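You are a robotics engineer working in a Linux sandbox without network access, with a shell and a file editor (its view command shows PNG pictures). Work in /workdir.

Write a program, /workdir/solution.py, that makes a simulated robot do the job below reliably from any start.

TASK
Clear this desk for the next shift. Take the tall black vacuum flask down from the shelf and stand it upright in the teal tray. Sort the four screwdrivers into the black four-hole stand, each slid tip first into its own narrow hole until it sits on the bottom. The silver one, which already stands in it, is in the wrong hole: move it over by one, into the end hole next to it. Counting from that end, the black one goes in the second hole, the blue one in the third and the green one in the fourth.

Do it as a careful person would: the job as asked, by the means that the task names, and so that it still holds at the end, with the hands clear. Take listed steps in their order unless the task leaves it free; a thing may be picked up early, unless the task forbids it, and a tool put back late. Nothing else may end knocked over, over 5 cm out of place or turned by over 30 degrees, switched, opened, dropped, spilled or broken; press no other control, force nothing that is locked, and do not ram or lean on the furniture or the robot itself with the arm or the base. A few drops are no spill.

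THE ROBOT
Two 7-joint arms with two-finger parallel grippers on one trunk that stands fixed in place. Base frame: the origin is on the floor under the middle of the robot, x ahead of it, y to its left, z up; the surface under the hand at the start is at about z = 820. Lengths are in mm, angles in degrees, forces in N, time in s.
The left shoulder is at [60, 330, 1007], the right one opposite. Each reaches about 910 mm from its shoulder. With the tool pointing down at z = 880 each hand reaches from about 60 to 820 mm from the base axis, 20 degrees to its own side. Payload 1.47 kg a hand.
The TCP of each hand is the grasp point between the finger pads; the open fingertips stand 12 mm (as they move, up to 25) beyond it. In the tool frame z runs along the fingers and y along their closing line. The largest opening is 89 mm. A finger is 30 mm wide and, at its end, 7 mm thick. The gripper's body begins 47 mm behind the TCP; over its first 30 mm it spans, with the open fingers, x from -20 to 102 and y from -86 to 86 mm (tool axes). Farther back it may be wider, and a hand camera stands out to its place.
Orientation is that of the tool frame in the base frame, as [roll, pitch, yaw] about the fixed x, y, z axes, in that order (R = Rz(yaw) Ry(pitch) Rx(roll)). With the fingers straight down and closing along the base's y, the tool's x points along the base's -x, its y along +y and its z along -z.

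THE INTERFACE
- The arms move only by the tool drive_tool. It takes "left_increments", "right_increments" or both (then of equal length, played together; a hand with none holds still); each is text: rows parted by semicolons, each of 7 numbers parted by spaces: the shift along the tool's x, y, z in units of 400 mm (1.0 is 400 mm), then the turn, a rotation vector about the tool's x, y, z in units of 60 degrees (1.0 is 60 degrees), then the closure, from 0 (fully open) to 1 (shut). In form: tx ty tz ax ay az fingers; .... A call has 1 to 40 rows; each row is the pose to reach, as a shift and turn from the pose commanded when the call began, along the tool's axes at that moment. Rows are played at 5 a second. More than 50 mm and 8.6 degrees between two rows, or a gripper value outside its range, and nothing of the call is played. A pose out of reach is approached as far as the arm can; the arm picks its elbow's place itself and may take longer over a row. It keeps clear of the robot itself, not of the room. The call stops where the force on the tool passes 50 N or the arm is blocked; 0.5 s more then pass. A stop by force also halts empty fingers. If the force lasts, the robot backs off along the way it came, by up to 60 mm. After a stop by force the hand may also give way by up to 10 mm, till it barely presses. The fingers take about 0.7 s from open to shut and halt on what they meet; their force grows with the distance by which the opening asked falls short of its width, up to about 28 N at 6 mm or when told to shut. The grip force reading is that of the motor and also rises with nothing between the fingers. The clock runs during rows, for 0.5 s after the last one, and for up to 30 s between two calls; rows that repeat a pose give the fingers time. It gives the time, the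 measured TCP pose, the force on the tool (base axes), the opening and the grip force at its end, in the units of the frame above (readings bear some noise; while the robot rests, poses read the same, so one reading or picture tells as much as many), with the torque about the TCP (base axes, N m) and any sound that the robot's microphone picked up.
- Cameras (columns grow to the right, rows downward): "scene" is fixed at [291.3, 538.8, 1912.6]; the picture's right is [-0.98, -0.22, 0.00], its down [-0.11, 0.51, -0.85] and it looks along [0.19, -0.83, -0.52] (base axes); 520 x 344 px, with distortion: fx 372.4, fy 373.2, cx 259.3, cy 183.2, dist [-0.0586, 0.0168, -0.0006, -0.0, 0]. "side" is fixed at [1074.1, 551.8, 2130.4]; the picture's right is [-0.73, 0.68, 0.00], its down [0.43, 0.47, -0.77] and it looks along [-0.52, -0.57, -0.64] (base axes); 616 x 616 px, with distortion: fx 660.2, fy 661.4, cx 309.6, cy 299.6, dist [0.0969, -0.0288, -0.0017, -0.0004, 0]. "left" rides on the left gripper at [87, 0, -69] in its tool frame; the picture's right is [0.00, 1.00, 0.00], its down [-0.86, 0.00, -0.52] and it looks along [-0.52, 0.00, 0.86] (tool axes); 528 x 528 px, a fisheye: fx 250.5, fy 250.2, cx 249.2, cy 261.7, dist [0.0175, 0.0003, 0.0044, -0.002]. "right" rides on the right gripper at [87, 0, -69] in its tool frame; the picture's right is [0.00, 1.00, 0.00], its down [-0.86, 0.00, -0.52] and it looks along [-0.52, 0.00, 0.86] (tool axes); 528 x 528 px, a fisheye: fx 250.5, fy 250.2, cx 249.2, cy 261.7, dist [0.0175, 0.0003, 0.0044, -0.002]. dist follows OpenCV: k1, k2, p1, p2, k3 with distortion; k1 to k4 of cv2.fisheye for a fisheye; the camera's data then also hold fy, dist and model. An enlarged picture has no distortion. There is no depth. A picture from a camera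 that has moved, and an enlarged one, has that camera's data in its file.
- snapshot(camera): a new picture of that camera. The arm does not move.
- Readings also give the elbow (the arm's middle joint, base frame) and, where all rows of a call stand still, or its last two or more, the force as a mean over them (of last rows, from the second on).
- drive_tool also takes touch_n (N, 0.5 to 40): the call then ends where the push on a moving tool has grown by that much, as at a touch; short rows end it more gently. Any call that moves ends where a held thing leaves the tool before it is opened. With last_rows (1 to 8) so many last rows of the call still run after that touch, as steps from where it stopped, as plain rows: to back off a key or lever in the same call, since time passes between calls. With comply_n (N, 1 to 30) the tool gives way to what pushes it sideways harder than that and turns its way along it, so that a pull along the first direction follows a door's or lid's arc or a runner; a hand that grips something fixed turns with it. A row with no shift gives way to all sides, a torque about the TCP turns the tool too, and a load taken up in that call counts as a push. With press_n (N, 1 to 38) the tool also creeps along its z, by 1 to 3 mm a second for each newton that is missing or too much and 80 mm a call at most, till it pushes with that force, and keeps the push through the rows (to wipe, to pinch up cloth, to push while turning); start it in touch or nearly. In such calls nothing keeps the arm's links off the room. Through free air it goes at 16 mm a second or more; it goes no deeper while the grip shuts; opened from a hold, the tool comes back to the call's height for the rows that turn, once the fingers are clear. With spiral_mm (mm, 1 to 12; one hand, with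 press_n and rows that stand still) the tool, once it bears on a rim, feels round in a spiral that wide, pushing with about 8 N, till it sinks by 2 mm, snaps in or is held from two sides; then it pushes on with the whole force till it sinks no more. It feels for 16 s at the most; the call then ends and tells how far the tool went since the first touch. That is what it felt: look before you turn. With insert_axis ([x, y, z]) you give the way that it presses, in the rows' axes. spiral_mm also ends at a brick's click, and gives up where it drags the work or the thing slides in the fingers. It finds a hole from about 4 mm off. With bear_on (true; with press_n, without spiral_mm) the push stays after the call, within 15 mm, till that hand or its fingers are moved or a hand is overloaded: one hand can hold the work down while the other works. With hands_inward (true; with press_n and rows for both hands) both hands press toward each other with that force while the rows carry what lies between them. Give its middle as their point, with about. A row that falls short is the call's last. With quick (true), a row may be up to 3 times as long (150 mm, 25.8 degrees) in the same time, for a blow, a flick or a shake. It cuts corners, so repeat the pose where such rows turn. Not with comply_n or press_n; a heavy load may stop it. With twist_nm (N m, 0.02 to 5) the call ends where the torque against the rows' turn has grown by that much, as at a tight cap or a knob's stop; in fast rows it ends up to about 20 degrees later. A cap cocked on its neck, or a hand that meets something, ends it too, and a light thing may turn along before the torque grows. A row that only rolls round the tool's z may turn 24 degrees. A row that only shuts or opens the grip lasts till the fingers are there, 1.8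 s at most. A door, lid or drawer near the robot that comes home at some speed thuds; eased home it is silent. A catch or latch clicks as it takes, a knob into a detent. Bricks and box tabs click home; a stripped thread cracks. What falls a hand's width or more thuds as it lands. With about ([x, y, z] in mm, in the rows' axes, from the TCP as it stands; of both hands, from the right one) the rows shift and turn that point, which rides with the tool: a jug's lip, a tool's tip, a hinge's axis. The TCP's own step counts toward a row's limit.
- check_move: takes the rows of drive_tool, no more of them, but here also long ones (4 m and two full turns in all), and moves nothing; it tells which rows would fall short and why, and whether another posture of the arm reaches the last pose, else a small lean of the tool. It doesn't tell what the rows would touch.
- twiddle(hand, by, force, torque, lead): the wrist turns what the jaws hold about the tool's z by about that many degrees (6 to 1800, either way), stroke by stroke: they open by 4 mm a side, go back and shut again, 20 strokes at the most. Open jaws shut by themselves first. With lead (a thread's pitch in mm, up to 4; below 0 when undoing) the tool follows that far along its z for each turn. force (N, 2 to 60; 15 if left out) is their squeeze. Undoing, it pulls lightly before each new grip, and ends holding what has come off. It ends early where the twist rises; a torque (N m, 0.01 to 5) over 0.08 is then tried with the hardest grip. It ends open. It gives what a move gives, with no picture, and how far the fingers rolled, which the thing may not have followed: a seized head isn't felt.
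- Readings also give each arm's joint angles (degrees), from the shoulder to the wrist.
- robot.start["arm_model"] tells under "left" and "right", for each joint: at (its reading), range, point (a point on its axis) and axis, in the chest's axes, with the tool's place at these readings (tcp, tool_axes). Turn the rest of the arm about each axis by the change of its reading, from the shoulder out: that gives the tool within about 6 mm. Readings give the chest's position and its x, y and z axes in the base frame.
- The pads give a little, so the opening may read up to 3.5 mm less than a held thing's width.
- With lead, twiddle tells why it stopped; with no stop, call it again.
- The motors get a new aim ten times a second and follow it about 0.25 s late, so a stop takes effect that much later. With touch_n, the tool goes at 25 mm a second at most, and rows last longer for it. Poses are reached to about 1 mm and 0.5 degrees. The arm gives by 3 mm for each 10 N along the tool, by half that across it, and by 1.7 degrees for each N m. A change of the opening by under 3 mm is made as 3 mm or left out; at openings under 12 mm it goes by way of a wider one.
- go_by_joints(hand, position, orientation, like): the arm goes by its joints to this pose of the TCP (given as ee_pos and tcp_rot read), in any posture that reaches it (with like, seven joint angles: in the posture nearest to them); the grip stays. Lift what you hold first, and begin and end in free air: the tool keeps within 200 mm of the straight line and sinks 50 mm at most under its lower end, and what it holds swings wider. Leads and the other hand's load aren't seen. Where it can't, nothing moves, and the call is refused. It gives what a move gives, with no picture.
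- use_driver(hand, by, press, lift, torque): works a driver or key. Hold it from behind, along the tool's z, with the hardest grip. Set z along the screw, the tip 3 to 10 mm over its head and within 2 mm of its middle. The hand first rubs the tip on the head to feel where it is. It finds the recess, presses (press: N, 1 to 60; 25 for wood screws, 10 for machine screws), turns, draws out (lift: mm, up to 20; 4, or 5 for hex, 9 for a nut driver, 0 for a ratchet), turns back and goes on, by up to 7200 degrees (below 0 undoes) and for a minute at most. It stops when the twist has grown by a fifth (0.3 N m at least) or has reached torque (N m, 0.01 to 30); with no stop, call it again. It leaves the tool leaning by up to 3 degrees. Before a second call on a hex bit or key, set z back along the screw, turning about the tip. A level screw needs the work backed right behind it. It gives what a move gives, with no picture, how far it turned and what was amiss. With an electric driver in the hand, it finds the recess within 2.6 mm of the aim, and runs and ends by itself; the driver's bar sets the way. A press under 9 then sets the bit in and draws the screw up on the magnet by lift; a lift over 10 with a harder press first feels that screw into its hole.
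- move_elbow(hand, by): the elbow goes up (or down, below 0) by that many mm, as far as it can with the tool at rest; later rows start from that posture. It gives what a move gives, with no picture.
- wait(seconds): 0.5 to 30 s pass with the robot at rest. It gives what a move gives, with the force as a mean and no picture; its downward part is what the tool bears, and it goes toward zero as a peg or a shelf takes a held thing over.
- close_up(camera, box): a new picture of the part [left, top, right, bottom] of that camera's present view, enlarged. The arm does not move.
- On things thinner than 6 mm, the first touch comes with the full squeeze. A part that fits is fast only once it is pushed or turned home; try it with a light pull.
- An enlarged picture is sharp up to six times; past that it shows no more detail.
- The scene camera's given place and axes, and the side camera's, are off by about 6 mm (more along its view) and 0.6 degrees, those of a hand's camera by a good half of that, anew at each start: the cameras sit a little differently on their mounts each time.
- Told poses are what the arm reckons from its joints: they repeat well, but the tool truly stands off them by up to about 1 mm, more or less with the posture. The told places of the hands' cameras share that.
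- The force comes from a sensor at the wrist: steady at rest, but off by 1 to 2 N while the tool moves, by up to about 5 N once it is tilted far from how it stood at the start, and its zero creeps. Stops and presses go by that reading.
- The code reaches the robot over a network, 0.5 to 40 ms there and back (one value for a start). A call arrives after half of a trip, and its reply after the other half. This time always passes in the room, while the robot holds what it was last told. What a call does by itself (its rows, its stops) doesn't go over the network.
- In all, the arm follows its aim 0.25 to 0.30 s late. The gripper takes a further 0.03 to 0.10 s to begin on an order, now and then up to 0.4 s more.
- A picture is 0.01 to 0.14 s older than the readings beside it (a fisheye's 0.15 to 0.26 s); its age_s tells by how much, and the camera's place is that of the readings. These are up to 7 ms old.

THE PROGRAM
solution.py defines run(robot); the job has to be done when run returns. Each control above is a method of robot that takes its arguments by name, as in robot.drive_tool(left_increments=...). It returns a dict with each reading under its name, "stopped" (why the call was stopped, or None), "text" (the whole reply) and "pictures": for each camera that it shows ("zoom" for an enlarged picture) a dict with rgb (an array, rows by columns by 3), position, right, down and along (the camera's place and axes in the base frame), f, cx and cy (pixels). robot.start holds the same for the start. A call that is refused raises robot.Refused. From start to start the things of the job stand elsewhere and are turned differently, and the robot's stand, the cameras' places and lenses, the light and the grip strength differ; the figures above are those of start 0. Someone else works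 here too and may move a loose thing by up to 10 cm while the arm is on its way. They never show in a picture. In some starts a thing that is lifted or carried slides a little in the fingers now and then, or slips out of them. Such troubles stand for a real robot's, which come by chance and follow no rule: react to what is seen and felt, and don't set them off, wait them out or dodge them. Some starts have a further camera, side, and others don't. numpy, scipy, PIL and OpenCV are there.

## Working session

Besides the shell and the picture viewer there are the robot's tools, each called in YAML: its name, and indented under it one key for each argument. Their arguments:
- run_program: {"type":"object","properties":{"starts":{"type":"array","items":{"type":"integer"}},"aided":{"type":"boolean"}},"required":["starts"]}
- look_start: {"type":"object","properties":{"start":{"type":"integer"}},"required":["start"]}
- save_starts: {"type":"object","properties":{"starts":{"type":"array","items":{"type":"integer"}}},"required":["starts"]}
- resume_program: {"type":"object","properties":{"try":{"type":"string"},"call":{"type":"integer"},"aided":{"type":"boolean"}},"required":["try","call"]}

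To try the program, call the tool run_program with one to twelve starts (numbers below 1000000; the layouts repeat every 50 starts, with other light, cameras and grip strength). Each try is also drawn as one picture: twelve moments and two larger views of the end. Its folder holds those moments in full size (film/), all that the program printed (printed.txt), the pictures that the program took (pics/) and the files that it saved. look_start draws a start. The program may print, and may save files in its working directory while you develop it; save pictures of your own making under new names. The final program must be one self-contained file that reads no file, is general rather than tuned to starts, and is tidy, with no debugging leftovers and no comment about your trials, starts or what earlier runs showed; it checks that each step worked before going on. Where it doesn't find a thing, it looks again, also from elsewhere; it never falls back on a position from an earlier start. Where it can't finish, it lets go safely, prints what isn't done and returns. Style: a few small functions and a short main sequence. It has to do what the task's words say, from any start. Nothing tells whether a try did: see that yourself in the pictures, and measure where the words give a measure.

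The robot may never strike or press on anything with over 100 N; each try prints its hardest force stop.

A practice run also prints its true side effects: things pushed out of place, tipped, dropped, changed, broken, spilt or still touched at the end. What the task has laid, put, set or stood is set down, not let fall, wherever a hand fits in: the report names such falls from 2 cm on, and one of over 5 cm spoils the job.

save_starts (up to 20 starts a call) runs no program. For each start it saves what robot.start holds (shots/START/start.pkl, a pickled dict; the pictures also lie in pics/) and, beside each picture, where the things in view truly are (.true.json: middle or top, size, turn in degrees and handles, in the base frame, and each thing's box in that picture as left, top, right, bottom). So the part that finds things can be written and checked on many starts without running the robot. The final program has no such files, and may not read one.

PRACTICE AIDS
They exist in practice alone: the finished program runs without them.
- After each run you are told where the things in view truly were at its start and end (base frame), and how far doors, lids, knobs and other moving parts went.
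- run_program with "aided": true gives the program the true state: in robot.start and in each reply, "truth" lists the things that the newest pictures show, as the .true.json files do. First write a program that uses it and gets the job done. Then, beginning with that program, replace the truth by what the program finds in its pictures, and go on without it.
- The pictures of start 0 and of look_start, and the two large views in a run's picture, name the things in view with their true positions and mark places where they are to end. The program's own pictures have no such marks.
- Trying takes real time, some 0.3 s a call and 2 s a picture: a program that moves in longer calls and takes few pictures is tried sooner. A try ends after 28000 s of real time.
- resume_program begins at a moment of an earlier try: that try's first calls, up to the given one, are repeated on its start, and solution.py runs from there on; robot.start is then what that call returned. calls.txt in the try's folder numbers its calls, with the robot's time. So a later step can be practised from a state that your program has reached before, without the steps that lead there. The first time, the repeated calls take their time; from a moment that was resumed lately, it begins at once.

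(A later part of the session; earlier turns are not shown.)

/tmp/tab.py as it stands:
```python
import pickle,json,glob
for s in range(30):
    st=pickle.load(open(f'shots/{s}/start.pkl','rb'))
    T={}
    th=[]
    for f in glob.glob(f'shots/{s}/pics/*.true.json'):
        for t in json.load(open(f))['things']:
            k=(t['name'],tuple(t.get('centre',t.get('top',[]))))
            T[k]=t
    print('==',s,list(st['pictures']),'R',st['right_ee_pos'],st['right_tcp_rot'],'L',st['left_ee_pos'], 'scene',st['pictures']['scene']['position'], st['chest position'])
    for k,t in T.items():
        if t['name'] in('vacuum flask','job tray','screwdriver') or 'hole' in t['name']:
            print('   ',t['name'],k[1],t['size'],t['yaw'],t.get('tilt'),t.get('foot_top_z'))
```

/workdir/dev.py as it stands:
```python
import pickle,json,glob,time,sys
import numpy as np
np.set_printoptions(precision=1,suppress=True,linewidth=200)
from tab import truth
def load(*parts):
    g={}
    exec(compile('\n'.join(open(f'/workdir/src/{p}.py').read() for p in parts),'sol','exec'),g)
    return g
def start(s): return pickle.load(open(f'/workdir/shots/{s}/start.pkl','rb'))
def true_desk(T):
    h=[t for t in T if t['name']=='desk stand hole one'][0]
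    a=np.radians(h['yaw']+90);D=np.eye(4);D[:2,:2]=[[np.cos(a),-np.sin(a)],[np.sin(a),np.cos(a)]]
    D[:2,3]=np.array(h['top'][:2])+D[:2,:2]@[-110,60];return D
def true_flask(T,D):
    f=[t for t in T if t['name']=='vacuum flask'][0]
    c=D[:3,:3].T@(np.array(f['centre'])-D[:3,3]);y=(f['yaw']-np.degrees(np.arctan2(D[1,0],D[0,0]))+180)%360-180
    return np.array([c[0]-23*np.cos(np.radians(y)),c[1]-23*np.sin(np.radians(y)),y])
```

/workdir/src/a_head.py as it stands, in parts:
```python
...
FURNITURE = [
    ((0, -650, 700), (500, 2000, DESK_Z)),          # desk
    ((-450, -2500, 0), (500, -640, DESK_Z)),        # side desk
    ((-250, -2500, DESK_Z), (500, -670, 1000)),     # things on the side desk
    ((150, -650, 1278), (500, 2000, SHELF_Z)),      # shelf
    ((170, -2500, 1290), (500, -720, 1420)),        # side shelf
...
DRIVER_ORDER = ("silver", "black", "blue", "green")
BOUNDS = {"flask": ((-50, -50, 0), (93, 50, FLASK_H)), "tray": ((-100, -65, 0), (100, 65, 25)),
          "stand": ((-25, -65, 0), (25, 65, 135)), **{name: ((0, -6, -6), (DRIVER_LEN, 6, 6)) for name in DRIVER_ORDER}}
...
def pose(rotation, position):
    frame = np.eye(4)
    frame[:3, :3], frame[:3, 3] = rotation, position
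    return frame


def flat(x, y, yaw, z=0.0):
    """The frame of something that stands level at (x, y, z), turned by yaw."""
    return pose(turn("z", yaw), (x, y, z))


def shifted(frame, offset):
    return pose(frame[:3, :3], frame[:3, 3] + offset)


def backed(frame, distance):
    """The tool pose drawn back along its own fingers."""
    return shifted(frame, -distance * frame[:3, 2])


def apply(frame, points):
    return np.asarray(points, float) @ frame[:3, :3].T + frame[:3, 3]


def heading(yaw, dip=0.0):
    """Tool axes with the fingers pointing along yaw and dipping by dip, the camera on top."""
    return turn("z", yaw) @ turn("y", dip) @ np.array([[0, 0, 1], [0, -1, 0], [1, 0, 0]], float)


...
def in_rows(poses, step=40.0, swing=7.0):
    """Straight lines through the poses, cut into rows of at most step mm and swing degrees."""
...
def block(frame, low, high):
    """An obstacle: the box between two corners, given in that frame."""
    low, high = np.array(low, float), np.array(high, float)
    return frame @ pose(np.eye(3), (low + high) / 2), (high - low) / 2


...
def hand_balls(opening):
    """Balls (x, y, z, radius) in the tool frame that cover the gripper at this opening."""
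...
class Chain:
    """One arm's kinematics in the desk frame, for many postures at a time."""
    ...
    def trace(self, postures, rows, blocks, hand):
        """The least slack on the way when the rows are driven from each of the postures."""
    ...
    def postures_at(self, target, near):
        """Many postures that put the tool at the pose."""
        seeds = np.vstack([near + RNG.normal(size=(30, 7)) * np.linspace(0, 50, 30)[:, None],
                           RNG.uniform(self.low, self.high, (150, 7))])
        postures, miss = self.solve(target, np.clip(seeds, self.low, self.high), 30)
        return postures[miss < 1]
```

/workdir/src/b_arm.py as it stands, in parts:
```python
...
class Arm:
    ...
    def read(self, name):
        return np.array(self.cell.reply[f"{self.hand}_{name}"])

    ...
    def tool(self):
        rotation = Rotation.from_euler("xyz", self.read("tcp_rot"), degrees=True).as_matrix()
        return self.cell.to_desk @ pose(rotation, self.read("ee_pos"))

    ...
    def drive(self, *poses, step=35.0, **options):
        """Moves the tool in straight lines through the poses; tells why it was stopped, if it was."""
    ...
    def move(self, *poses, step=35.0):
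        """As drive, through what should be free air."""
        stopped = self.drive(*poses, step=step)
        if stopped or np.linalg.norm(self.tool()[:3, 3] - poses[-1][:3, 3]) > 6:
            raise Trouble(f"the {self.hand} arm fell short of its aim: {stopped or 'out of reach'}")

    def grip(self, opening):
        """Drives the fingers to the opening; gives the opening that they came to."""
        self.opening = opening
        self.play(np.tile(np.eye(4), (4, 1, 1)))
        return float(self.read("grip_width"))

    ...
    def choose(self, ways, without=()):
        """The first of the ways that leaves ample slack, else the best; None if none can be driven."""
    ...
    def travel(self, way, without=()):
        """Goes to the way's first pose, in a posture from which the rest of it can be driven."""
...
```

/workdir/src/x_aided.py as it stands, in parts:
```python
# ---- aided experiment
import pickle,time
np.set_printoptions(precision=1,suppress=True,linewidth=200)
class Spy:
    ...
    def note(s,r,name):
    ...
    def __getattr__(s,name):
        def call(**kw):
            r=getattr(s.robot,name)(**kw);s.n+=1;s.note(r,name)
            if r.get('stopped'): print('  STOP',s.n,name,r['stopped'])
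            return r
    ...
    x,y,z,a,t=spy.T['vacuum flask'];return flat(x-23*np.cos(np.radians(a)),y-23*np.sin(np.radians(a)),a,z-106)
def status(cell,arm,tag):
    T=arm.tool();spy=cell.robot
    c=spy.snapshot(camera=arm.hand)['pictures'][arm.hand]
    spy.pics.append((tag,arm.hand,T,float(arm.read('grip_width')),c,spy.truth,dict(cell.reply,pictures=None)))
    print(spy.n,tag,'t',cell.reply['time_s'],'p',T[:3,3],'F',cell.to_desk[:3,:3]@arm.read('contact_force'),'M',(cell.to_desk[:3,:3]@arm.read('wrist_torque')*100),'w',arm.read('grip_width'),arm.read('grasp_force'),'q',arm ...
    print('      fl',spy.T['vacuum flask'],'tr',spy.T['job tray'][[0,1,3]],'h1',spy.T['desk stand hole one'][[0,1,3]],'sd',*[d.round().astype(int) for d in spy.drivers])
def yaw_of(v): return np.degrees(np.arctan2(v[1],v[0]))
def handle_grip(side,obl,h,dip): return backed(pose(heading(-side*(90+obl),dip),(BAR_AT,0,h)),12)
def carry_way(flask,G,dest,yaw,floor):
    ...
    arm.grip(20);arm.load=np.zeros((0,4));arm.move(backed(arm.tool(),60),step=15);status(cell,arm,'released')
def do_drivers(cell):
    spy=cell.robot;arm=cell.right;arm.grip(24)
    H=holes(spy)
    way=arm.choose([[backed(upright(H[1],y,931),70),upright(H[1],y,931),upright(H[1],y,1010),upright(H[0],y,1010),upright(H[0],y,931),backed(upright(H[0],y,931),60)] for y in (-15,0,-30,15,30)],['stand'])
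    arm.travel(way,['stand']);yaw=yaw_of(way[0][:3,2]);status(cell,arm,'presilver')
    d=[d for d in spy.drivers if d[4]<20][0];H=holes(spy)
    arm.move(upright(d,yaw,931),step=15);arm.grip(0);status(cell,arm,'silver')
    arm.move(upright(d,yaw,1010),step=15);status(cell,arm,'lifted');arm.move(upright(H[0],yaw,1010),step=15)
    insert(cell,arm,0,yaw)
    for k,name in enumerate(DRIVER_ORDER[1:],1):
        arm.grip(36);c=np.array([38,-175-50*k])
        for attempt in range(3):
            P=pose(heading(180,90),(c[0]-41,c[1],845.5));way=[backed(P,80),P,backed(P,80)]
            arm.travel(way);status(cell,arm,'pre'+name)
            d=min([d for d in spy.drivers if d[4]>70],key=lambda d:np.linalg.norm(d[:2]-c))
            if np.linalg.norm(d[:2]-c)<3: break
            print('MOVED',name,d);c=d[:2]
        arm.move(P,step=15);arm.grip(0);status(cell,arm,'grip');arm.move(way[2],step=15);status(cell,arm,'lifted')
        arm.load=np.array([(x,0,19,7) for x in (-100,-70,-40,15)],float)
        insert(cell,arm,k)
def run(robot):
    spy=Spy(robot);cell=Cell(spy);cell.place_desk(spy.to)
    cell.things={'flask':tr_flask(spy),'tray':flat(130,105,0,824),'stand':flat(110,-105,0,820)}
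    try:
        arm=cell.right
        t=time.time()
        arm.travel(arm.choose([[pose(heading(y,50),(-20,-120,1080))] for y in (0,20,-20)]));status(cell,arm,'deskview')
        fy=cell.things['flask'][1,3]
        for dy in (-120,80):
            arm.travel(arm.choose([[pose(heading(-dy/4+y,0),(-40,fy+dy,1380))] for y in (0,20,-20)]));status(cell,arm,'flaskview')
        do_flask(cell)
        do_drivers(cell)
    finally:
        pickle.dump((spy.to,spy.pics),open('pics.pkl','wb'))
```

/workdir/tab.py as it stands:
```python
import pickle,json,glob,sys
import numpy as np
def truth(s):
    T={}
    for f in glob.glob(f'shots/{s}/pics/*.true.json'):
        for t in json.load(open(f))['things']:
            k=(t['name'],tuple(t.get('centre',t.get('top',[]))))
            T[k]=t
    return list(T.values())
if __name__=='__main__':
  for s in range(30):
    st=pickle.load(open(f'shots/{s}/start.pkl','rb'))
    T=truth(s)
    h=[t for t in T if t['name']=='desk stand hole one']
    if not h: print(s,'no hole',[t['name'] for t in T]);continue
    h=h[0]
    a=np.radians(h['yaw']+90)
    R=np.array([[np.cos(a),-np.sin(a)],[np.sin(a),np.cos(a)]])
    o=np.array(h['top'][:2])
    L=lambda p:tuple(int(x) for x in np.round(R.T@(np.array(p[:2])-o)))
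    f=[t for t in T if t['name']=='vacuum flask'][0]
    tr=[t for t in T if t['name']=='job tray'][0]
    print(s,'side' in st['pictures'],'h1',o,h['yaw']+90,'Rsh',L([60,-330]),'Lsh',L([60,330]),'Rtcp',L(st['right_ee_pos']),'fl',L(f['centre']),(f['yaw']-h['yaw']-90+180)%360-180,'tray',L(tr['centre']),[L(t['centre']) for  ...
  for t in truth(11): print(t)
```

```bash
cd /workdir; cat runs/011_start8/printed.txt | cut -c1-230 | head -70
```

```text
5 deskview t 8.2 p [ -20.3 -119.6 1078.4] F [ 0.4  0.1 -1. ] M [-0.7 -4.9 -1. ] w 88.8 0.1 q [  1. -50.   8. 150. -30.  56.  65.]
      fl [ 199.1 -249.5 1416.   -90.     0. ] tr [129.8 105.5 -90. ] h1 [110. -60. -90.] sd [112 -88 890 -90   3] [  38 -225  826  -90   90] [  38 -275  826  -90   90] [  38 -324  826  -90   90] [ 109 -105  857  -90    0]
9 flaskview t 14.2 p [ -40.1 -346.2 1379.9] F [-1.8  2.8 -0.5] M [  4.9  -6.4 -50. ] w 88.8 0.0 q [ -67.  -41.  -24.  118. -108.  -74.  100.]
      fl [ 199.1 -249.5 1416.   -90.     0. ] tr [129.8 105.5 -90. ] h1 [110. -60. -90.] sd [112 -88 890 -90   3] [  38 -225  826  -90   90] [  38 -275  826  -90   90] [  38 -324  826  -90   90]
17 flaskview t 24.6 p [ -40.8 -146.5 1380.8] F [ 1.   1.8 -1.7] M [ -7.8 -24.7 -32. ] w 88.8 0.1 q [ -8. -47.  26. 124. -69.  80.  81.]
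      fl [ 199.1 -249.5 1416.   -90.     0. ] tr [129.8 105.5 -90. ] h1 [110. -60. -90.] sd [112 -88 890 -90   3] [  38 -225  826  -90   90] [  38 -275  826  -90   90] [  38 -324  826  -90   90]
22 pregrasp t 32.5 p [ 102.4 -328.4 1468.4] F [-0.5  1.8 -1.1] M [ -1.4 -18.4 -27. ] w 29.5 0.1 q [ 54. -68. -19. 107. -87.  81.  38.]
      fl [ 199.1 -249.5 1416.   -90.     0. ] tr [129.8 105.5 -90. ] h1 [110. -60. -90.] sd [112 -88 890 -90   3] [  38 -225  826  -90   90] [  38 -275  826  -90   90] [  38 -324  826  -90   90]
24 at t 34.5 p [ 187.2 -313.4 1450.1] F [-0.5  1.8 -1.1] M [ -2.1 -17.7 -26. ] w 29.5 0.0 q [ 60. -66. -30. 103. -94.  73.  38.]
      fl [ 199.1 -249.5 1416.   -90.     0. ] tr [129.8 105.5 -90. ] h1 [110. -60. -90.] sd [112 -88 890 -90   3] [  38 -225  826  -90   90] [  38 -275  826  -90   90] [  38 -324  826  -90   90]
27 lifted t 38.3 p [ 187.6 -313.5 1463.4] F [-0.2  1.8 -7.1] M [-50.2 -12.  -28. ] w 17.3 28.1 q [ 61. -64. -30. 100. -93.  74.  37.]
      fl [ 199.1 -250.9 1429.   -90.     1. ] tr [129.8 105.5 -90. ] h1 [110. -60. -90.] sd [112 -88 890 -90   3] [  38 -225  826  -90   90] [  38 -275  826  -90   90] [  38 -324  826  -90   90]
29 carry3 t 40.7 p [   7.9 -314.  1462.8] F [-0.4  2.  -7.1] M [-48.8 -12.  -29. ] w 17.3 27.7 q [ 49. -69.  -7. 113. -80.  88.  43.]
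      fl [  19.5 -250.9 1429.   -90.     1. ] tr [129.8 105.5 -90. ] h1 [110. -60. -90.] sd [112 -88 890 -90   3] [  38 -225  826  -90   90] [  38 -275  826  -90   90] [  38 -324  826  -90   90]
31 carry4 t 43.5 p [  -3.8 -149.  1290. ] F [-0.9  1.8 -6.8] M [-48.8 -14.8 -29. ] w 17.3 28.1 q [ 52. -71. -12. 145. -87.  79.  71.]
      fl [   1.8  -86.2 1256.   -84.     1. ] tr [129.8 105.5 -90. ] h1 [110. -60. -90.] sd [112 -88 890 -90   3] [  38 -225  826  -90   90] [  38 -275  826  -90   90] [  38 -324  826  -90   90]
33 carry5 t 46.9 p [  13.3   17.8 1039.9] F [-1.1  1.9 -6.7] M [-48.8 -19.1 -32. ] w 17.3 27.8 q [  64.  -32.  -38.  155. -115.   67.  124.]
      fl [  13.1   80.7 1006.   -80.     2. ] tr [129.8 105.5 -90. ] h1 [110. -60. -90.] sd [112 -88 890 -90   3] [  38 -225  826  -90   90] [  38 -275  826  -90   90] [  38 -324  826  -90   90] [ 109 -105  857  -90    0]
35 carry6 t 49.3 p [  88.8   17.9 1005.2] F [-1.   2.  -6.7] M [-50.2 -17.7 -33. ] w 17.3 27.4 q [  65.  -20.  -54.  148. -130.   56.  135.]
      fl [ 88.8  81.4 971.  -80.    1. ] tr [129.8 105.5 -90. ] h1 [110. -60. -90.] sd [112 -88 890 -90   3] [  38 -225  826  -90   90] [  38 -275  826  -90   90] [  38 -324  826  -90   90] [ 109 -105  857  -90    0]
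37 carry8 t 51.0 p [123.6  16.4 978.7] F [-1.2  2.1 -6.8] M [-50.2 -17.7 -34. ] w 16.8 28.1 q [  67.   -8.  -61.  143. -137.   49.  147.]
      fl [123.4  79.3 944.  -80.    1. ] tr [129.8 105.5 -90. ] h1 [110. -60. -90.] sd [112 -88 890 -90   3] [  38 -225  826  -90   90] [  38 -275  826  -90   90] [  38 -324  826  -90   90] [ 109 -105  857  -90    0]
  STOP 38 drive_tool stopped in row 9 (right hand): the force on the tool changed by as much as was asked; the commanded pose now lies on the row's line, as far along as the tool got
stopped in row 9 (right hand): the force on the tool changed by as much as was asked; the commanded pose now lies on the row's line, as far along as the tool got
39 down t 53.4 p [124.   16.5 966.8] F [-1.3  2.2 -6.3] M [-45.3 -15.6 -34. ] w 16.3 27.8 q [  67.   -4.  -62.  143. -138.   48.  152.]
      fl [124.8  80.7 934.  -80.    0. ] tr [129.8 105.5 -90. ] h1 [110. -60. -90.] sd [112 -88 890 -90   3] [  38 -225  826  -90   90] [  38 -275  826  -90   90] [  38 -324  826  -90   90] [ 109 -105  857  -90    0]
42 left t 56.8 p [ 40.4 -12.8 986.3] F [-0.9  2.1 -1. ] M [  1.4 -17.  -32. ] w 29.5 0.0 q [  61.  -29.  -46.  160. -128.   64.  134.]
      fl [125.6  80.  934.  -79.    0. ] tr [129.8 105.5 -90. ] h1 [110. -60. -90.] sd [112 -88 890 -90   3] [  38 -225  826  -90   90] [  38 -275  826  -90   90] [  38 -324  826  -90   90] [ 109 -105  857  -90    0]
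48 presilver t 65.6 p [ 23.2 -66.6 931.3] F [ 0.4  1.8 -1.9] M [ -5.7 -26.9 -29. ] w 23.5 0.1 q [ 138.  -43. -102.  147. -106.  130.  153.]
      fl [125.6  80.  934.  -79.    0. ] tr [129.8 105.5 -90. ] h1 [110. -60. -90.] sd [112 -88 890 -90   3] [  38 -225  826  -90   90] [  38 -275  826  -90   90] [  38 -324  826  -90   90] [ 109 -105  857  -90    0]
51 silver t 69.0 p [ 94.1 -82.8 930.7] F [ 0.3  1.4 -1.7] M [ -7.8 -24.7 -27. ] w 12.7 28.0 q [ 127.  -40. -104.  147. -118.  119.  147.]
      fl [125.6  80.  934.  -79.    0. ] tr [129.8 105.5 -90. ] h1 [110. -60. -90.] sd [112 -88 890 -88   2] [  38 -225  826  -90   90] [  38 -275  826  -90   90] [  38 -324  826  -90   90] [ 109 -105  857  -90    0]
53 lifted t 71.1 p [  93.7  -82.7 1010.2] F [ 0.4  1.7 -2.2] M [ -7.1 -29.7 -27. ] w 12.7 28.6 q [ 108.  -34.  -82.  148. -114.  114.  137.]
      fl [125.6  80.  934.  -79.    0. ] tr [129.8 105.5 -90. ] h1 [110. -60. -90.] sd [112 -88 970 -88   2] [  38 -225  826  -90   90] [  38 -275  826  -90   90] [  38 -324  826  -90   90] [ 109 -105  857  -90    0]
55 over t 72.3 p [  91.4  -55.4 1009.8] F [ 0.5  1.8 -2.2] M [ -5.7 -29.7 -27. ] w 12.7 28.0 q [ 117.  -34.  -88.  144. -113.  115.  137.]
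      fl [125.6  80.  934.  -79.    0. ] tr [129.8 105.5 -90. ] h1 [110. -60. -90.] sd [110 -60 969 -87   2] [  38 -225  826  -90   90] [  38 -275  826  -90   90] [  38 -324  826  -90   90] [ 109 -105  857  -90    0]
  STOP 57 drive_tool stopped in row 18 (right hand): the force on the tool changed by as much as was asked; the commanded pose now lies on the row's line, as far along as the tool got
stopped in row 18 (right hand): the force on the tool changed by as much as was asked; the commanded pose now lies on the row's line, as far along as the tool got
58 in t 77.6 p [ 92.  -54.8 930.3] F [ 0.8  1.9 -1.1] M [ -4.2 -25.5 -30. ] w 12.0 27.9 q [ 134.  -41. -108.  142. -117.  121.  147.]
      fl [125.6  80.  934.  -79.    0. ] tr [129.8 105.5 -90. ] h1 [110. -60. -90.] sd [109 -59 890 -72   0] [  38 -225  826  -90   90] [  38 -275  826  -90   90] [  38 -324  826  -90   90] [ 109 -105  857  -90    0]
61 released t 81.0 p [ 33.8 -40.  930.4] F [ 0.6  1.7 -1.7] M [ -4.9 -26.2 -28. ] w 20.4 0.0 q [ 143.  -44. -106.  142. -108.  128.  151.]
      fl [125.6  80.  934.  -79.    0. ] tr [129.8 105.5 -90. ] h1 [110. -60. -90.] sd [111 -61 890 -72   3] [  38 -225  826  -90   90] [  38 -275  826  -90   90] [  38 -324  826  -90   90] [ 109 -105  857  -90    0]
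73 preblack t 97.4 p [  -3.6 -224.6  925.8] F [-0.3  0.1 -0.5] M [-3.5 -4.9  0. ] w 35.5 0.0 q [  50.  -68.  -58.  148.  -52.   87. -112.]
      fl [125.6  80.  934.  -79.    0. ] tr [129.8 105.5 -90. ] h1 [110. -60. -90.] sd [111 -61 890 -72   3] [  38 -225  826  -90   90] [  38 -275  826  -90   90] [  38 -324  826  -90   90] [ 109 -105  857  -90    0]
76 grip t 101.2 p [  -2.9 -225.2  845.2] F [-0.1 -0.2  0.7] M [-1.4 -8.5  0. ] w 13.2 27.8 q [  50.  -67.  -72.  154.  -63.   77. -111.]
      fl [125.6  80.  934.  -79.    0. ] tr [129.8 105.5 -90. ] h1 [110. -60. -90.] sd [111 -61 890 -72   3] [  38 -224  826  -90   90] [  38 -275  826  -90   90] [  38 -324  826  -90   90] [ 109 -105  857  -90    0]
78 lifted t 103.2 p [  -2.9 -225.   925.6] F [-0.3 -0.  -0.9] M [-0.7 -4.9 -1. ] w 13.2 27.5 q [  49.  -67.  -58.  148.  -51.   86. -112.]
      fl [125.6  80.  934.  -79.    0. ] tr [129.8 105.5 -90. ] h1 [110. -60. -90.] sd [111 -61 890 -72   3] [  39 -225  907  -90   91] [  38 -275  826  -90   90] [  38 -324  826  -90   90] [ 109 -105  857  -90    0]
92 over t 125.1 p [  91.6  -84.6 1019.5] F [ 0.4  1.3 -2. ] M [ -5.7 -26.9 -22. ] w 13.2 27.9 q [ 110.  -66.  -82.  153. -141.  139.  116.]
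      fl [125.6  80.  934.  -79.    0. ] tr [129.8 105.5 -90. ] h1 [120.6 -59.3 -91. ] sd [122 -61 890 -77   5] [110 -90 978  76   1] [  38 -275  826  -90   90] [  38 -324  826  -90   90] [ 120 -104  857  -91    0]
  STOP 94 drive_tool stopped in row 18 (right hand): the force on the tool changed by as much as was asked; the commanded pose now lies on the row's line, as far along as the tool got
stopped in row 18 (right hand): the force on the tool changed by as much as was asked; the commanded pose now lies on the row's line, as far along as the tool got
95 in t 130.3 p [101.4 -84.6 930.8] F [ 0.4  1.4 -1.4] M [ -4.2 -22.6 -22. ] w 13.2 27.9 q [ 118.  -68.  -99.  150. -146.  139.  128.]
      fl [125.6  80.  934.  -79.    0. ] tr [129.8 105.5 -90. ] h1 [120.6 -59.3 -91. ] sd [122 -61 890 -77   5] [119 -89 890  76   1] [  38 -275  826  -90   90] [  38 -324  826  -90   90] [ 120 -104  857  -91    0]
98 released t 134.3 p [ 43.8 -69.9 930.9] F [ 0.6  1.3 -1.7] M [ -5.7 -25.5 -21. ] w 19.9 0.1 q [ 128.  -72.  -97.  151. -140.  151.  132.]
      fl [125.6  80.  934.  -79.    0. ] tr [129.8 105.5 -90. ] h1 [120.6 -59.3 -91. ] sd [122 -58 890 -79   4] [122 -90 890  76   3] [  38 -275  826  -90   90] [  38 -324  826  -90   90] [ 120 -104  857  -91    0]
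107 preblue t 148.6 p [  -2.7 -275.   924.8] F [-0.4 -0.  -0.5] M [ 0.  -7.1  0. ] w 36.0 0.1 q [  75.   71. -124.  150.   52.   89.  144.]
      fl [125.6  80.  934.  -79.    0. ] tr [129.8 105.5 -90. ] h1 [120.6 -59.3 -91. ] sd [122 -58 890 -79   4] [122 -90 890  76   3] [  38 -275  826  -90   90] [  38 -324  826  -90   90] [ 120 -104  857  -91    0]
110 grip t 152.4 p [  -2.7 -274.8  845.4] F [-0.3 -0.3 -0.3] M [ 4.2 -5.7  0. ] w 13.2 27.9 q [  76.   71. -110.  157.   65.   80.  143.]
      fl [125.6  80.  934.  -79.    0. ] tr [129.8 105.5 -90. ] h1 [120.6 -59.3 -91. ] sd [122 -58 890 -79   4] [122 -90 890  76   3] [  39 -276  826  -90   90] [  38 -324  826  -90   90] [ 120 -104  857  -91    0]
112 lifted t 154.4 p [  -3.1 -276.   925.7] F [-0.4 -0.3 -0.7] M [ 4.9 -6.4  1. ] w 13.2 27.9 q [  74.   71. -124.  150.   52.   90.  144.]
      fl [125.6  80.  934.  -79.    0. ] tr [129.8 105.5 -90. ] h1 [120.6 -59.3 -91. ] sd [122 -58 890 -79   4] [122 -90 890  76   3] [  38 -276  906  -90   89] [  38 -324  826  -90   90] [ 120 -104  857  -91    0]
120 over t 166.4 p [ 101.4 -115.5 1020.6] F [ 0.6  1.4 -2.2] M [ -5.7 -28.3 -23. ] w 13.2 28.3 q [ 101.  -62.  -78.  156. -138.  132.  119.]
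      fl [125.6  80.  934.  -79.    0. ] tr [129.8 105.5 -90. ] h1 [120.6 -59.3 -91. ] sd [122 -58 890 -79   4] [122 -90 890  76   3] [ 120 -121  979   75    0] [  38 -324  826  -90   90] [ 120 -104  857  -91    0]
  STOP 122 drive_tool stopped in row 18 (right hand): the force on the tool changed by as much as was asked; the commanded pose now lies on the row's line, as far along as the tool got
stopped in row 18 (right hand): the force on the tool changed by as much as was asked; the commanded pose now lies on the row's line, as far along as the tool got
123 in t 171.5 p [ 101.4 -114.   930.7] F [ 0.7  1.4 -1.2] M [ -4.9 -27.6 -23. ] w 13.2 28.2 q [ 112.  -63.  -98.  155. -142.  135.  132.]
      fl [125.6  80.  934.  -79.    0. ] tr [129.8 105.5 -90. ] h1 [120.6 -59.3 -91. ] sd [122 -58 890 -79   4] [122 -90 890  76   3] [ 120 -119  890   75    0] [  38 -324  826  -90   90] [ 120 -104  857  -91    0]
126 released t 174.7 p [ 43.  -99.2 931.2] F [ 0.6  1.4 -2. ] M [ -6.4 -29.  -22. ] w 19.9 0.1 q [ 122.  -69.  -96.  156. -136.  149.  136.]
      fl [125.6  80.  934.  -79.    0. ] tr [129.8 105.5 -90. ] h1 [120.6 -59.3 -91. ] sd [122 -58 890 -79   4] [122 -88 890  77   4] [ 118 -117  890   75    3] [  38 -324  826  -90   90] [ 120 -104  857  -91    0]
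```

View /workdir/runs/011_start8/film.png

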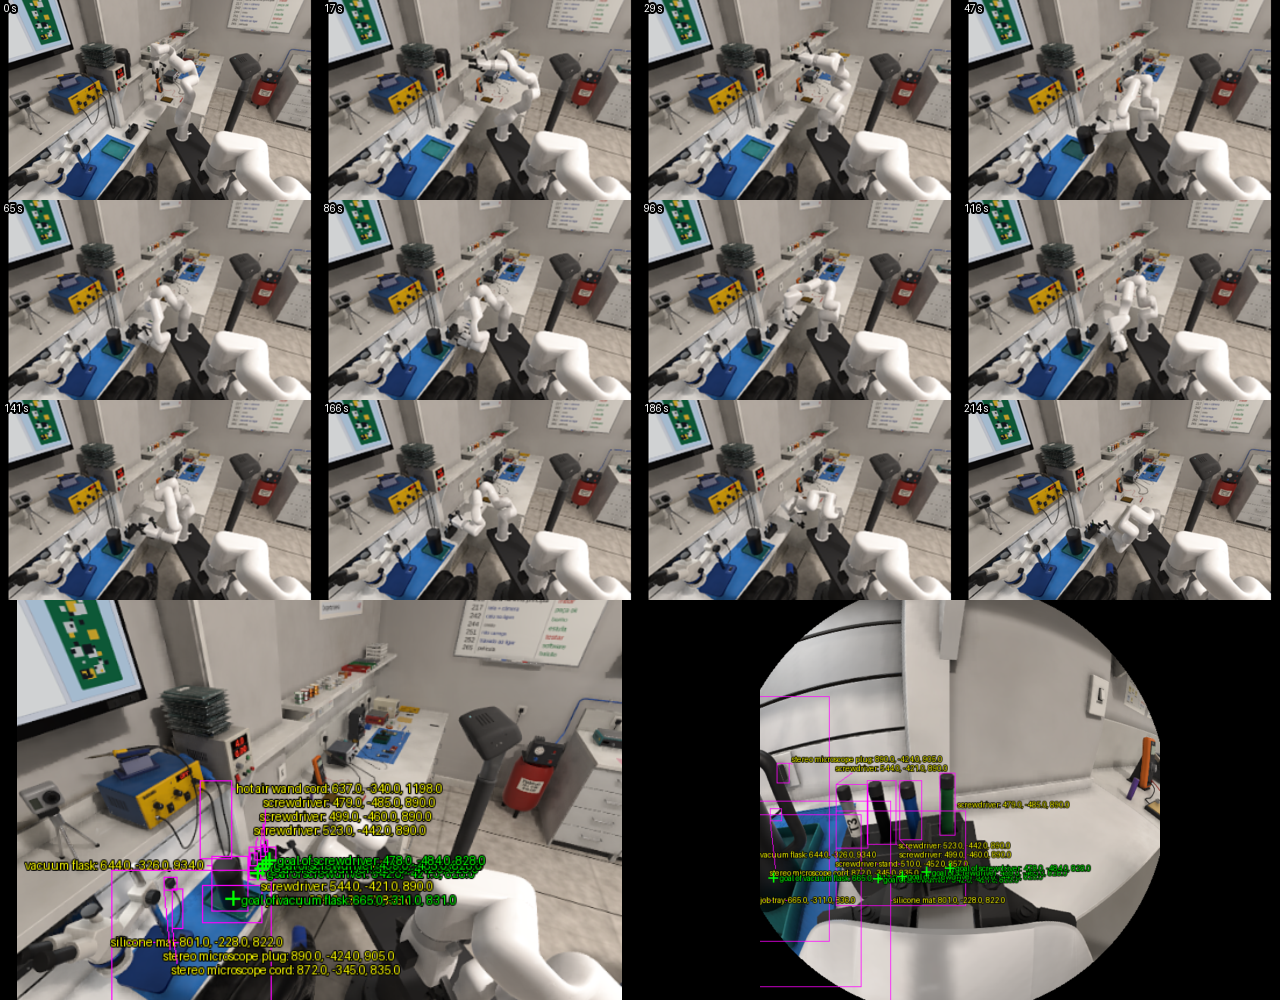

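```bash
cd /workdir; sed -n 76,95p runs/011_start8/calls.txt | cut -c1-330; ls runs/011_start8 runs/011_start8/film; ls runs/011_start8/pics | wc -l
```

```text
76 101.2 s snapshot
77 103.2 s drive_tool
78 103.2 s snapshot
79 108.8 s go_by_joints
80 110.3 s go_by_joints
81 111.6 s go_by_joints
82 112.9 s go_by_joints
83 114.5 s go_by_joints
84 115.9 s go_by_joints
85 117.3 s go_by_joints
86 118.6 s go_by_joints
87 120.0 s go_by_joints
88 121.5 s go_by_joints
89 122.8 s go_by_joints
90 124.2 s go_by_joints
91 125.1 s drive_tool
92 125.2 s snapshot
93 126.1 s drive_tool
94 130.3 s drive_tool
95 130.4 s snapshot
runs/011_start8:
calls.txt
film
film.png
pics
pics.pkl
printed.txt
solution.py

runs/011_start8/film:
00_0s.png
01_17s.png
02_29s.png
03_47s.png
04_65s.png
05_86s.png
06_96s.png
07_116s.png
08_141s.png
09_166s.png
10_186s.png
11_214s.png
82
```

```bash
cd /workdir; cat > t_ins.py <<'EOF'
from dev import *
g=load('a_head');globals().update(g)
blocks=[block(np.eye(4),*b) for b in FURNITURE]+[block(flat(125,105,-80,828),*BOUNDS['flask']),block(flat(110,-105,0,820),*BOUNDS['stand'])]
def upright(hole,yaw,z): return backed(pose(heading(yaw),(*hole[:2],z)),19)
for s in (1,3,5,8,11):
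    st=start(s);T=truth(s);D=true_desk(T)
    ch=Chain(st,'right',np.linalg.inv(D));q0=np.array(st['right_joint angles'])
    print('start',s,ch.low,ch.high)
    for k in (1,2,3):
        P=pose(heading(180,90),(-3,-175-50*k,845.5));hole=(110,-60-30*k)
        out=[];sep=[]
        for yaw in (-20,0,30,45,60,75,90,105):
            way=[backed(P,80),P,backed(P,80),upright(hole,yaw,1020),upright(hole,yaw,931),backed(upright(hole,yaw,931),60)]
            Q=ch.postures_at(way[0],q0);sl=ch.trace(Q,in_rows(way),blocks,hand_balls(20));out.append(sl.max())
            if yaw==75: qb=Q[sl.argmax()]
            Q=ch.postures_at(way[3],q0);sep.append(ch.trace(Q,in_rows(way[3:]),blocks,hand_balls(20)).max() if len(Q) else -999)
        print(k,np.array(out),np.array(sep),qb.round())
EOF
python t_ins.py
```

```text
start 1 [-175. -116. -175.   -3. -175.  -95. -175.] [175. 118. 175. 181. 175. 178. 175.]
1 [ 1.1 30.4 10.7 11.8 30.1 28.6 29.  18.7] [71.6 74.7 22.9 49.1 52.2 61.3 63.  18.7] [ -10.   -8.  -12.  133.   -2.   55. -156.]
2 [   0.3 -100.    10.6    7.9   12.3   41.1   43.1   18.7] [69.4 71.7 12.3 46.  53.3 63.  63.  18.7] [  36.  -23.  -60.  135.  -23.   59. -145.]
3 [-0.7 19.  12.4 12.4  5.4 12.  42.3 18.7] [80.3 61.8 13.6 48.  51.4 63.  63.  18.7] [  32.  -30.  -62.  136.  -30.   62. -147.]
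start 3 [-175. -116. -175.   -3. -175.  -95. -175.] [175. 118. 175. 181. 175. 178. 175.]
1 [ -70.5 -100.  -100.     0.8    1.    21.8   24.7   18.7] [ 37.9  26.7 -18.1 -14.5   6.9  29.5  56.9  18.7] [ -31.  -43.   11.  159.    8.   64. -162.]
2 [  11.8 -100.  -100.   -61.2    5.2    1.2   17.1   18.7] [  34.3   34.1 -100.   -39.1    5.6   31.6   58.1   18.7] [ -41.  -48.   10.  162.    8.   66. -172.]
3 [   2.5 -100.  -100.   -53.5    4.2   11.4   19.7   18. ] [  36.9    5.1 -100.   -37.1    6.8   37.4   59.6   18.7] [ -28.  -51.  -13.  163.  -11.   68. -167.]
start 5 [-175. -116. -175.   -3. -175.  -95. -175.] [175. 118. 175. 181. 175. 178. 175.]
1 [  -4.  -100.    -6.1   11.3   21.9   29.9   36.4   18.7] [49.8 29.9 -3.9 22.9 29.  51.1 63.  18.7] [ -10.  -37.  -21.  154.  -14.   61. -155.]
2 [  -0.4 -100.   -17.5   -3.1   17.    35.9   35.2   18.7] [53.5  6.2 -4.   8.1 29.3 54.2 63.  18.7] [   8.  -51.  -44.  154.  -35.   71. -147.]
3 [ 11.  -17.2 -12.5  -1.   32.2  39.2  38.2  18.7] [ 43.8 -17.2   3.2  17.5  32.5  38.   63.   18.7] [   6.  -57.  -50.  152.  -41.   77. -151.]
start 8 [-175. -116. -175.   -3. -175.  -95. -175.] [175. 118. 175. 181. 175. 178. 175.]
1 [ -32.4   -0.6 -100.     3.5   18.5   30.7   41.5   18.7] [58.5 28.5  4.3 15.1 19.4 45.5 63.  18.7] [  -8.  -32.  -14.  152.   -9.   59. -151.]
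2 [-4.   4.6 -6.7 -1.4 18.8 30.9 37.9 18.7] [ 52.6  35.6 -17.   17.7  21.6  41.8  63.   18.7] [  -8.  -37.  -23.  154.  -16.   62. -154.]
3 [  3.7   2.2  -2.7 -39.7  18.5  -4.   37.7  18.7] [ 48.3  28.9 -12.3   4.1  29.   47.9  54.9  18.7] [ -38.  -36.   -5.  156.   -3.   60. -175.]
start 11 [-175. -116. -175.   -3. -175.  -95. -175.] [175. 118. 175. 181. 175. 178. 175.]
1 [-100.  -100.    42.2   16.2   33.3   44.5 -100.  -100. ] [  35.6   62.5   59.7   22.    56.1   63.    51.5 -999. ] [  27.   39.    8.   69.   -5.   72. -145.]
2 [-100.  -100.    40.    17.1   28.4   45.8 -100.  -100. ] [  65.6   69.9   56.    32.8   56.1   63.    61.1 -999. ] [  26.   32.    4.   79.   -2.   68. -150.]
3 [-100.    32.4   17.9   13.5   23.2   36.1   14.1 -100. ] [  86.    69.5   57.8   31.5   59.7   63.    63.  -999. ] [  23.   27.    2.   87.   -1.   66. -155.]
```

```bash
cd /workdir; python - <<'EOF'
s=open('src/x_aided.py').read()
s=s.replace('''import pickle,time
''','''import pickle,time,builtins
LOG=open('log.txt','w')
def print(*a): builtins.print(*a,file=LOG,flush=True)
''')
s=s.replace('''            r=getattr(s.robot,name)(**kw);s.n+=1;s.note(r,name)
''','''            old=dict(s.T);od=s.drivers
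            r=getattr(s.robot,name)(**kw);s.n+=1;s.note(r,name)
            p=apply(s.to,r['right_ee_pos']) if 'right_ee_pos' in r else None
            for k in old:
                if np.abs(old[k]-s.T[k])[:4].max()>2.5 and 'four' not in k and not(k=='vacuum flask' and r.get('right_grasp_force',0)>10): print('  CHANGE',s.n,name,k,old[k],s.T[k],'tcp',p)
            if r.get('right_grasp_force',0)<5 and len(od)==len(s.drivers):
                for a,b in zip(od,s.drivers):
                    if a[4]>45 and b[4]>45 and 2.5<np.abs(a-b)[:4].max() and np.abs(a-b)[1]!=50: print('  CHANGE',s.n,name,'driver',a,b,'tcp',p)
''')
s=s.replace("print('  STOP',s.n,name,r['stopped'])","print('  STOP',s.n,name,r['stopped'][:110])")
s=s.replace('''def status(cell,arm,tag):
    T=arm.tool();spy=cell.robot
    c=spy.snapshot(camera=arm.hand)['pictures'][arm.hand]
''','''def status(cell,arm,tag):
    T=arm.tool();spy=cell.robot
    c=spy.snapshot(camera=arm.hand)['pictures'][arm.hand]
    if arm.read('grasp_force')>10:
        I=np.linalg.inv(T);fl=spy.T['vacuum flask']
        for d in spy.drivers+[fl]:
            if np.linalg.norm(d[:3]-T[:3,3])<85: print('  HELD',tag,apply(I,d[:3]),d[3:])
''')
i=s.index('def upright');j=s.index('def run(')
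s=s[:i]+'''def upright(hole,yaw,z,dip=0): return backed(pose(heading(yaw,dip),(*hole[:2],z)),19 if dip==0 else 10)
def holes(spy):
    a,b=spy.T['desk stand hole one'][:3],spy.T['desk stand hole four'][:3];return np.linspace(a,b,4)
def insert(cell,arm,k,yaw,dip=0):
    spy=cell.robot
    arm.move(upright(holes(spy)[k],yaw,1010,dip));status(cell,arm,'over');hole=holes(spy)[k]
    arm.move(upright(hole,yaw,1010,dip));arm.drive(upright(hole,yaw,922,dip),step=5,touch_n=4);status(cell,arm,'in')
    arm.grip(26);arm.load=np.zeros((0,4));arm.move(shifted(backed(arm.tool(),60),(0,0,20)),step=15);status(cell,arm,'released')
def do_drivers(cell):
    spy=cell.robot;arm=cell.right;arm.grip(30)
    H=holes(spy);U=lambda k,y,z:upright(H[k],y,z,30)
    way=arm.choose([[backed(U(1,y,931),80),U(1,y,931),U(1,y,1010),U(0,y,1010),U(0,y,931),backed(U(0,y,931),60)] for y in (80,65,50,0)],['stand'])
    arm.travel(way,['stand']);yaw=yaw_of(way[0][:3,2]);status(cell,arm,'presilver')
    H=holes(spy)
    arm.move(U(1,yaw,931),step=15);arm.grip(0);status(cell,arm,'silver')
    arm.move(U(1,yaw,1010),step=15);status(cell,arm,'lifted')
    insert(cell,arm,0,yaw,30)
    for k,name in enumerate(DRIVER_ORDER[1:],1):
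        c=np.array([38,-175-50*k,826,-90]);H=holes(spy)
        for attempt in range(3):
            a=c[3]+90;P=flat(c[0],c[1],a)@pose(heading(180,90),(-41,0,845.5))
            way=arm.choose([[backed(P,90),P,backed(P,90),shifted(backed(upright(H[k],y,1020),130),(-50,0,0)),upright(H[k],y,1010),upright(H[k],y,931),backed(upright(H[k],y,931),60)] for y in (85,75,65,50)],['stand'])
            arm.travel(way,['stand']);arm.grip(36);status(cell,arm,'pre'+name)
            d=min([d for d in spy.drivers if d[4]>70],key=lambda d:np.linalg.norm(d[:2]-c[:2]))
            if np.linalg.norm(d[:2]-c[:2])<3: break
            print('MOVED',name,d);c=d
        arm.move(P,step=15);arm.grip(0);status(cell,arm,'grip');arm.move(way[2],step=15);status(cell,arm,'lifted')
        arm.move(way[3]);status(cell,arm,'aim')
        insert(cell,arm,k,yaw_of(way[3][:3,2]))
'''+s[j:]
s=s.replace("pose(heading(y,50),(-20,-120,1080))","pose(heading(y,60),(0,-120,1080))").replace("for y in (0,20,-20)]));status(cell,arm,'deskview')","for y in (30,0,60,-20)]));status(cell,arm,'deskview')")
s=s.replace("        do_drivers(cell)\n","        do_drivers(cell)\n    except Exception as e:\n        import traceback;print(traceback.format_exc())\n")
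open('src/x_aided.py','w').write(s)
EOF
cat src/a_head.py src/b_arm.py src/x_aided.py > solution.py
```

```text
(no output)
```

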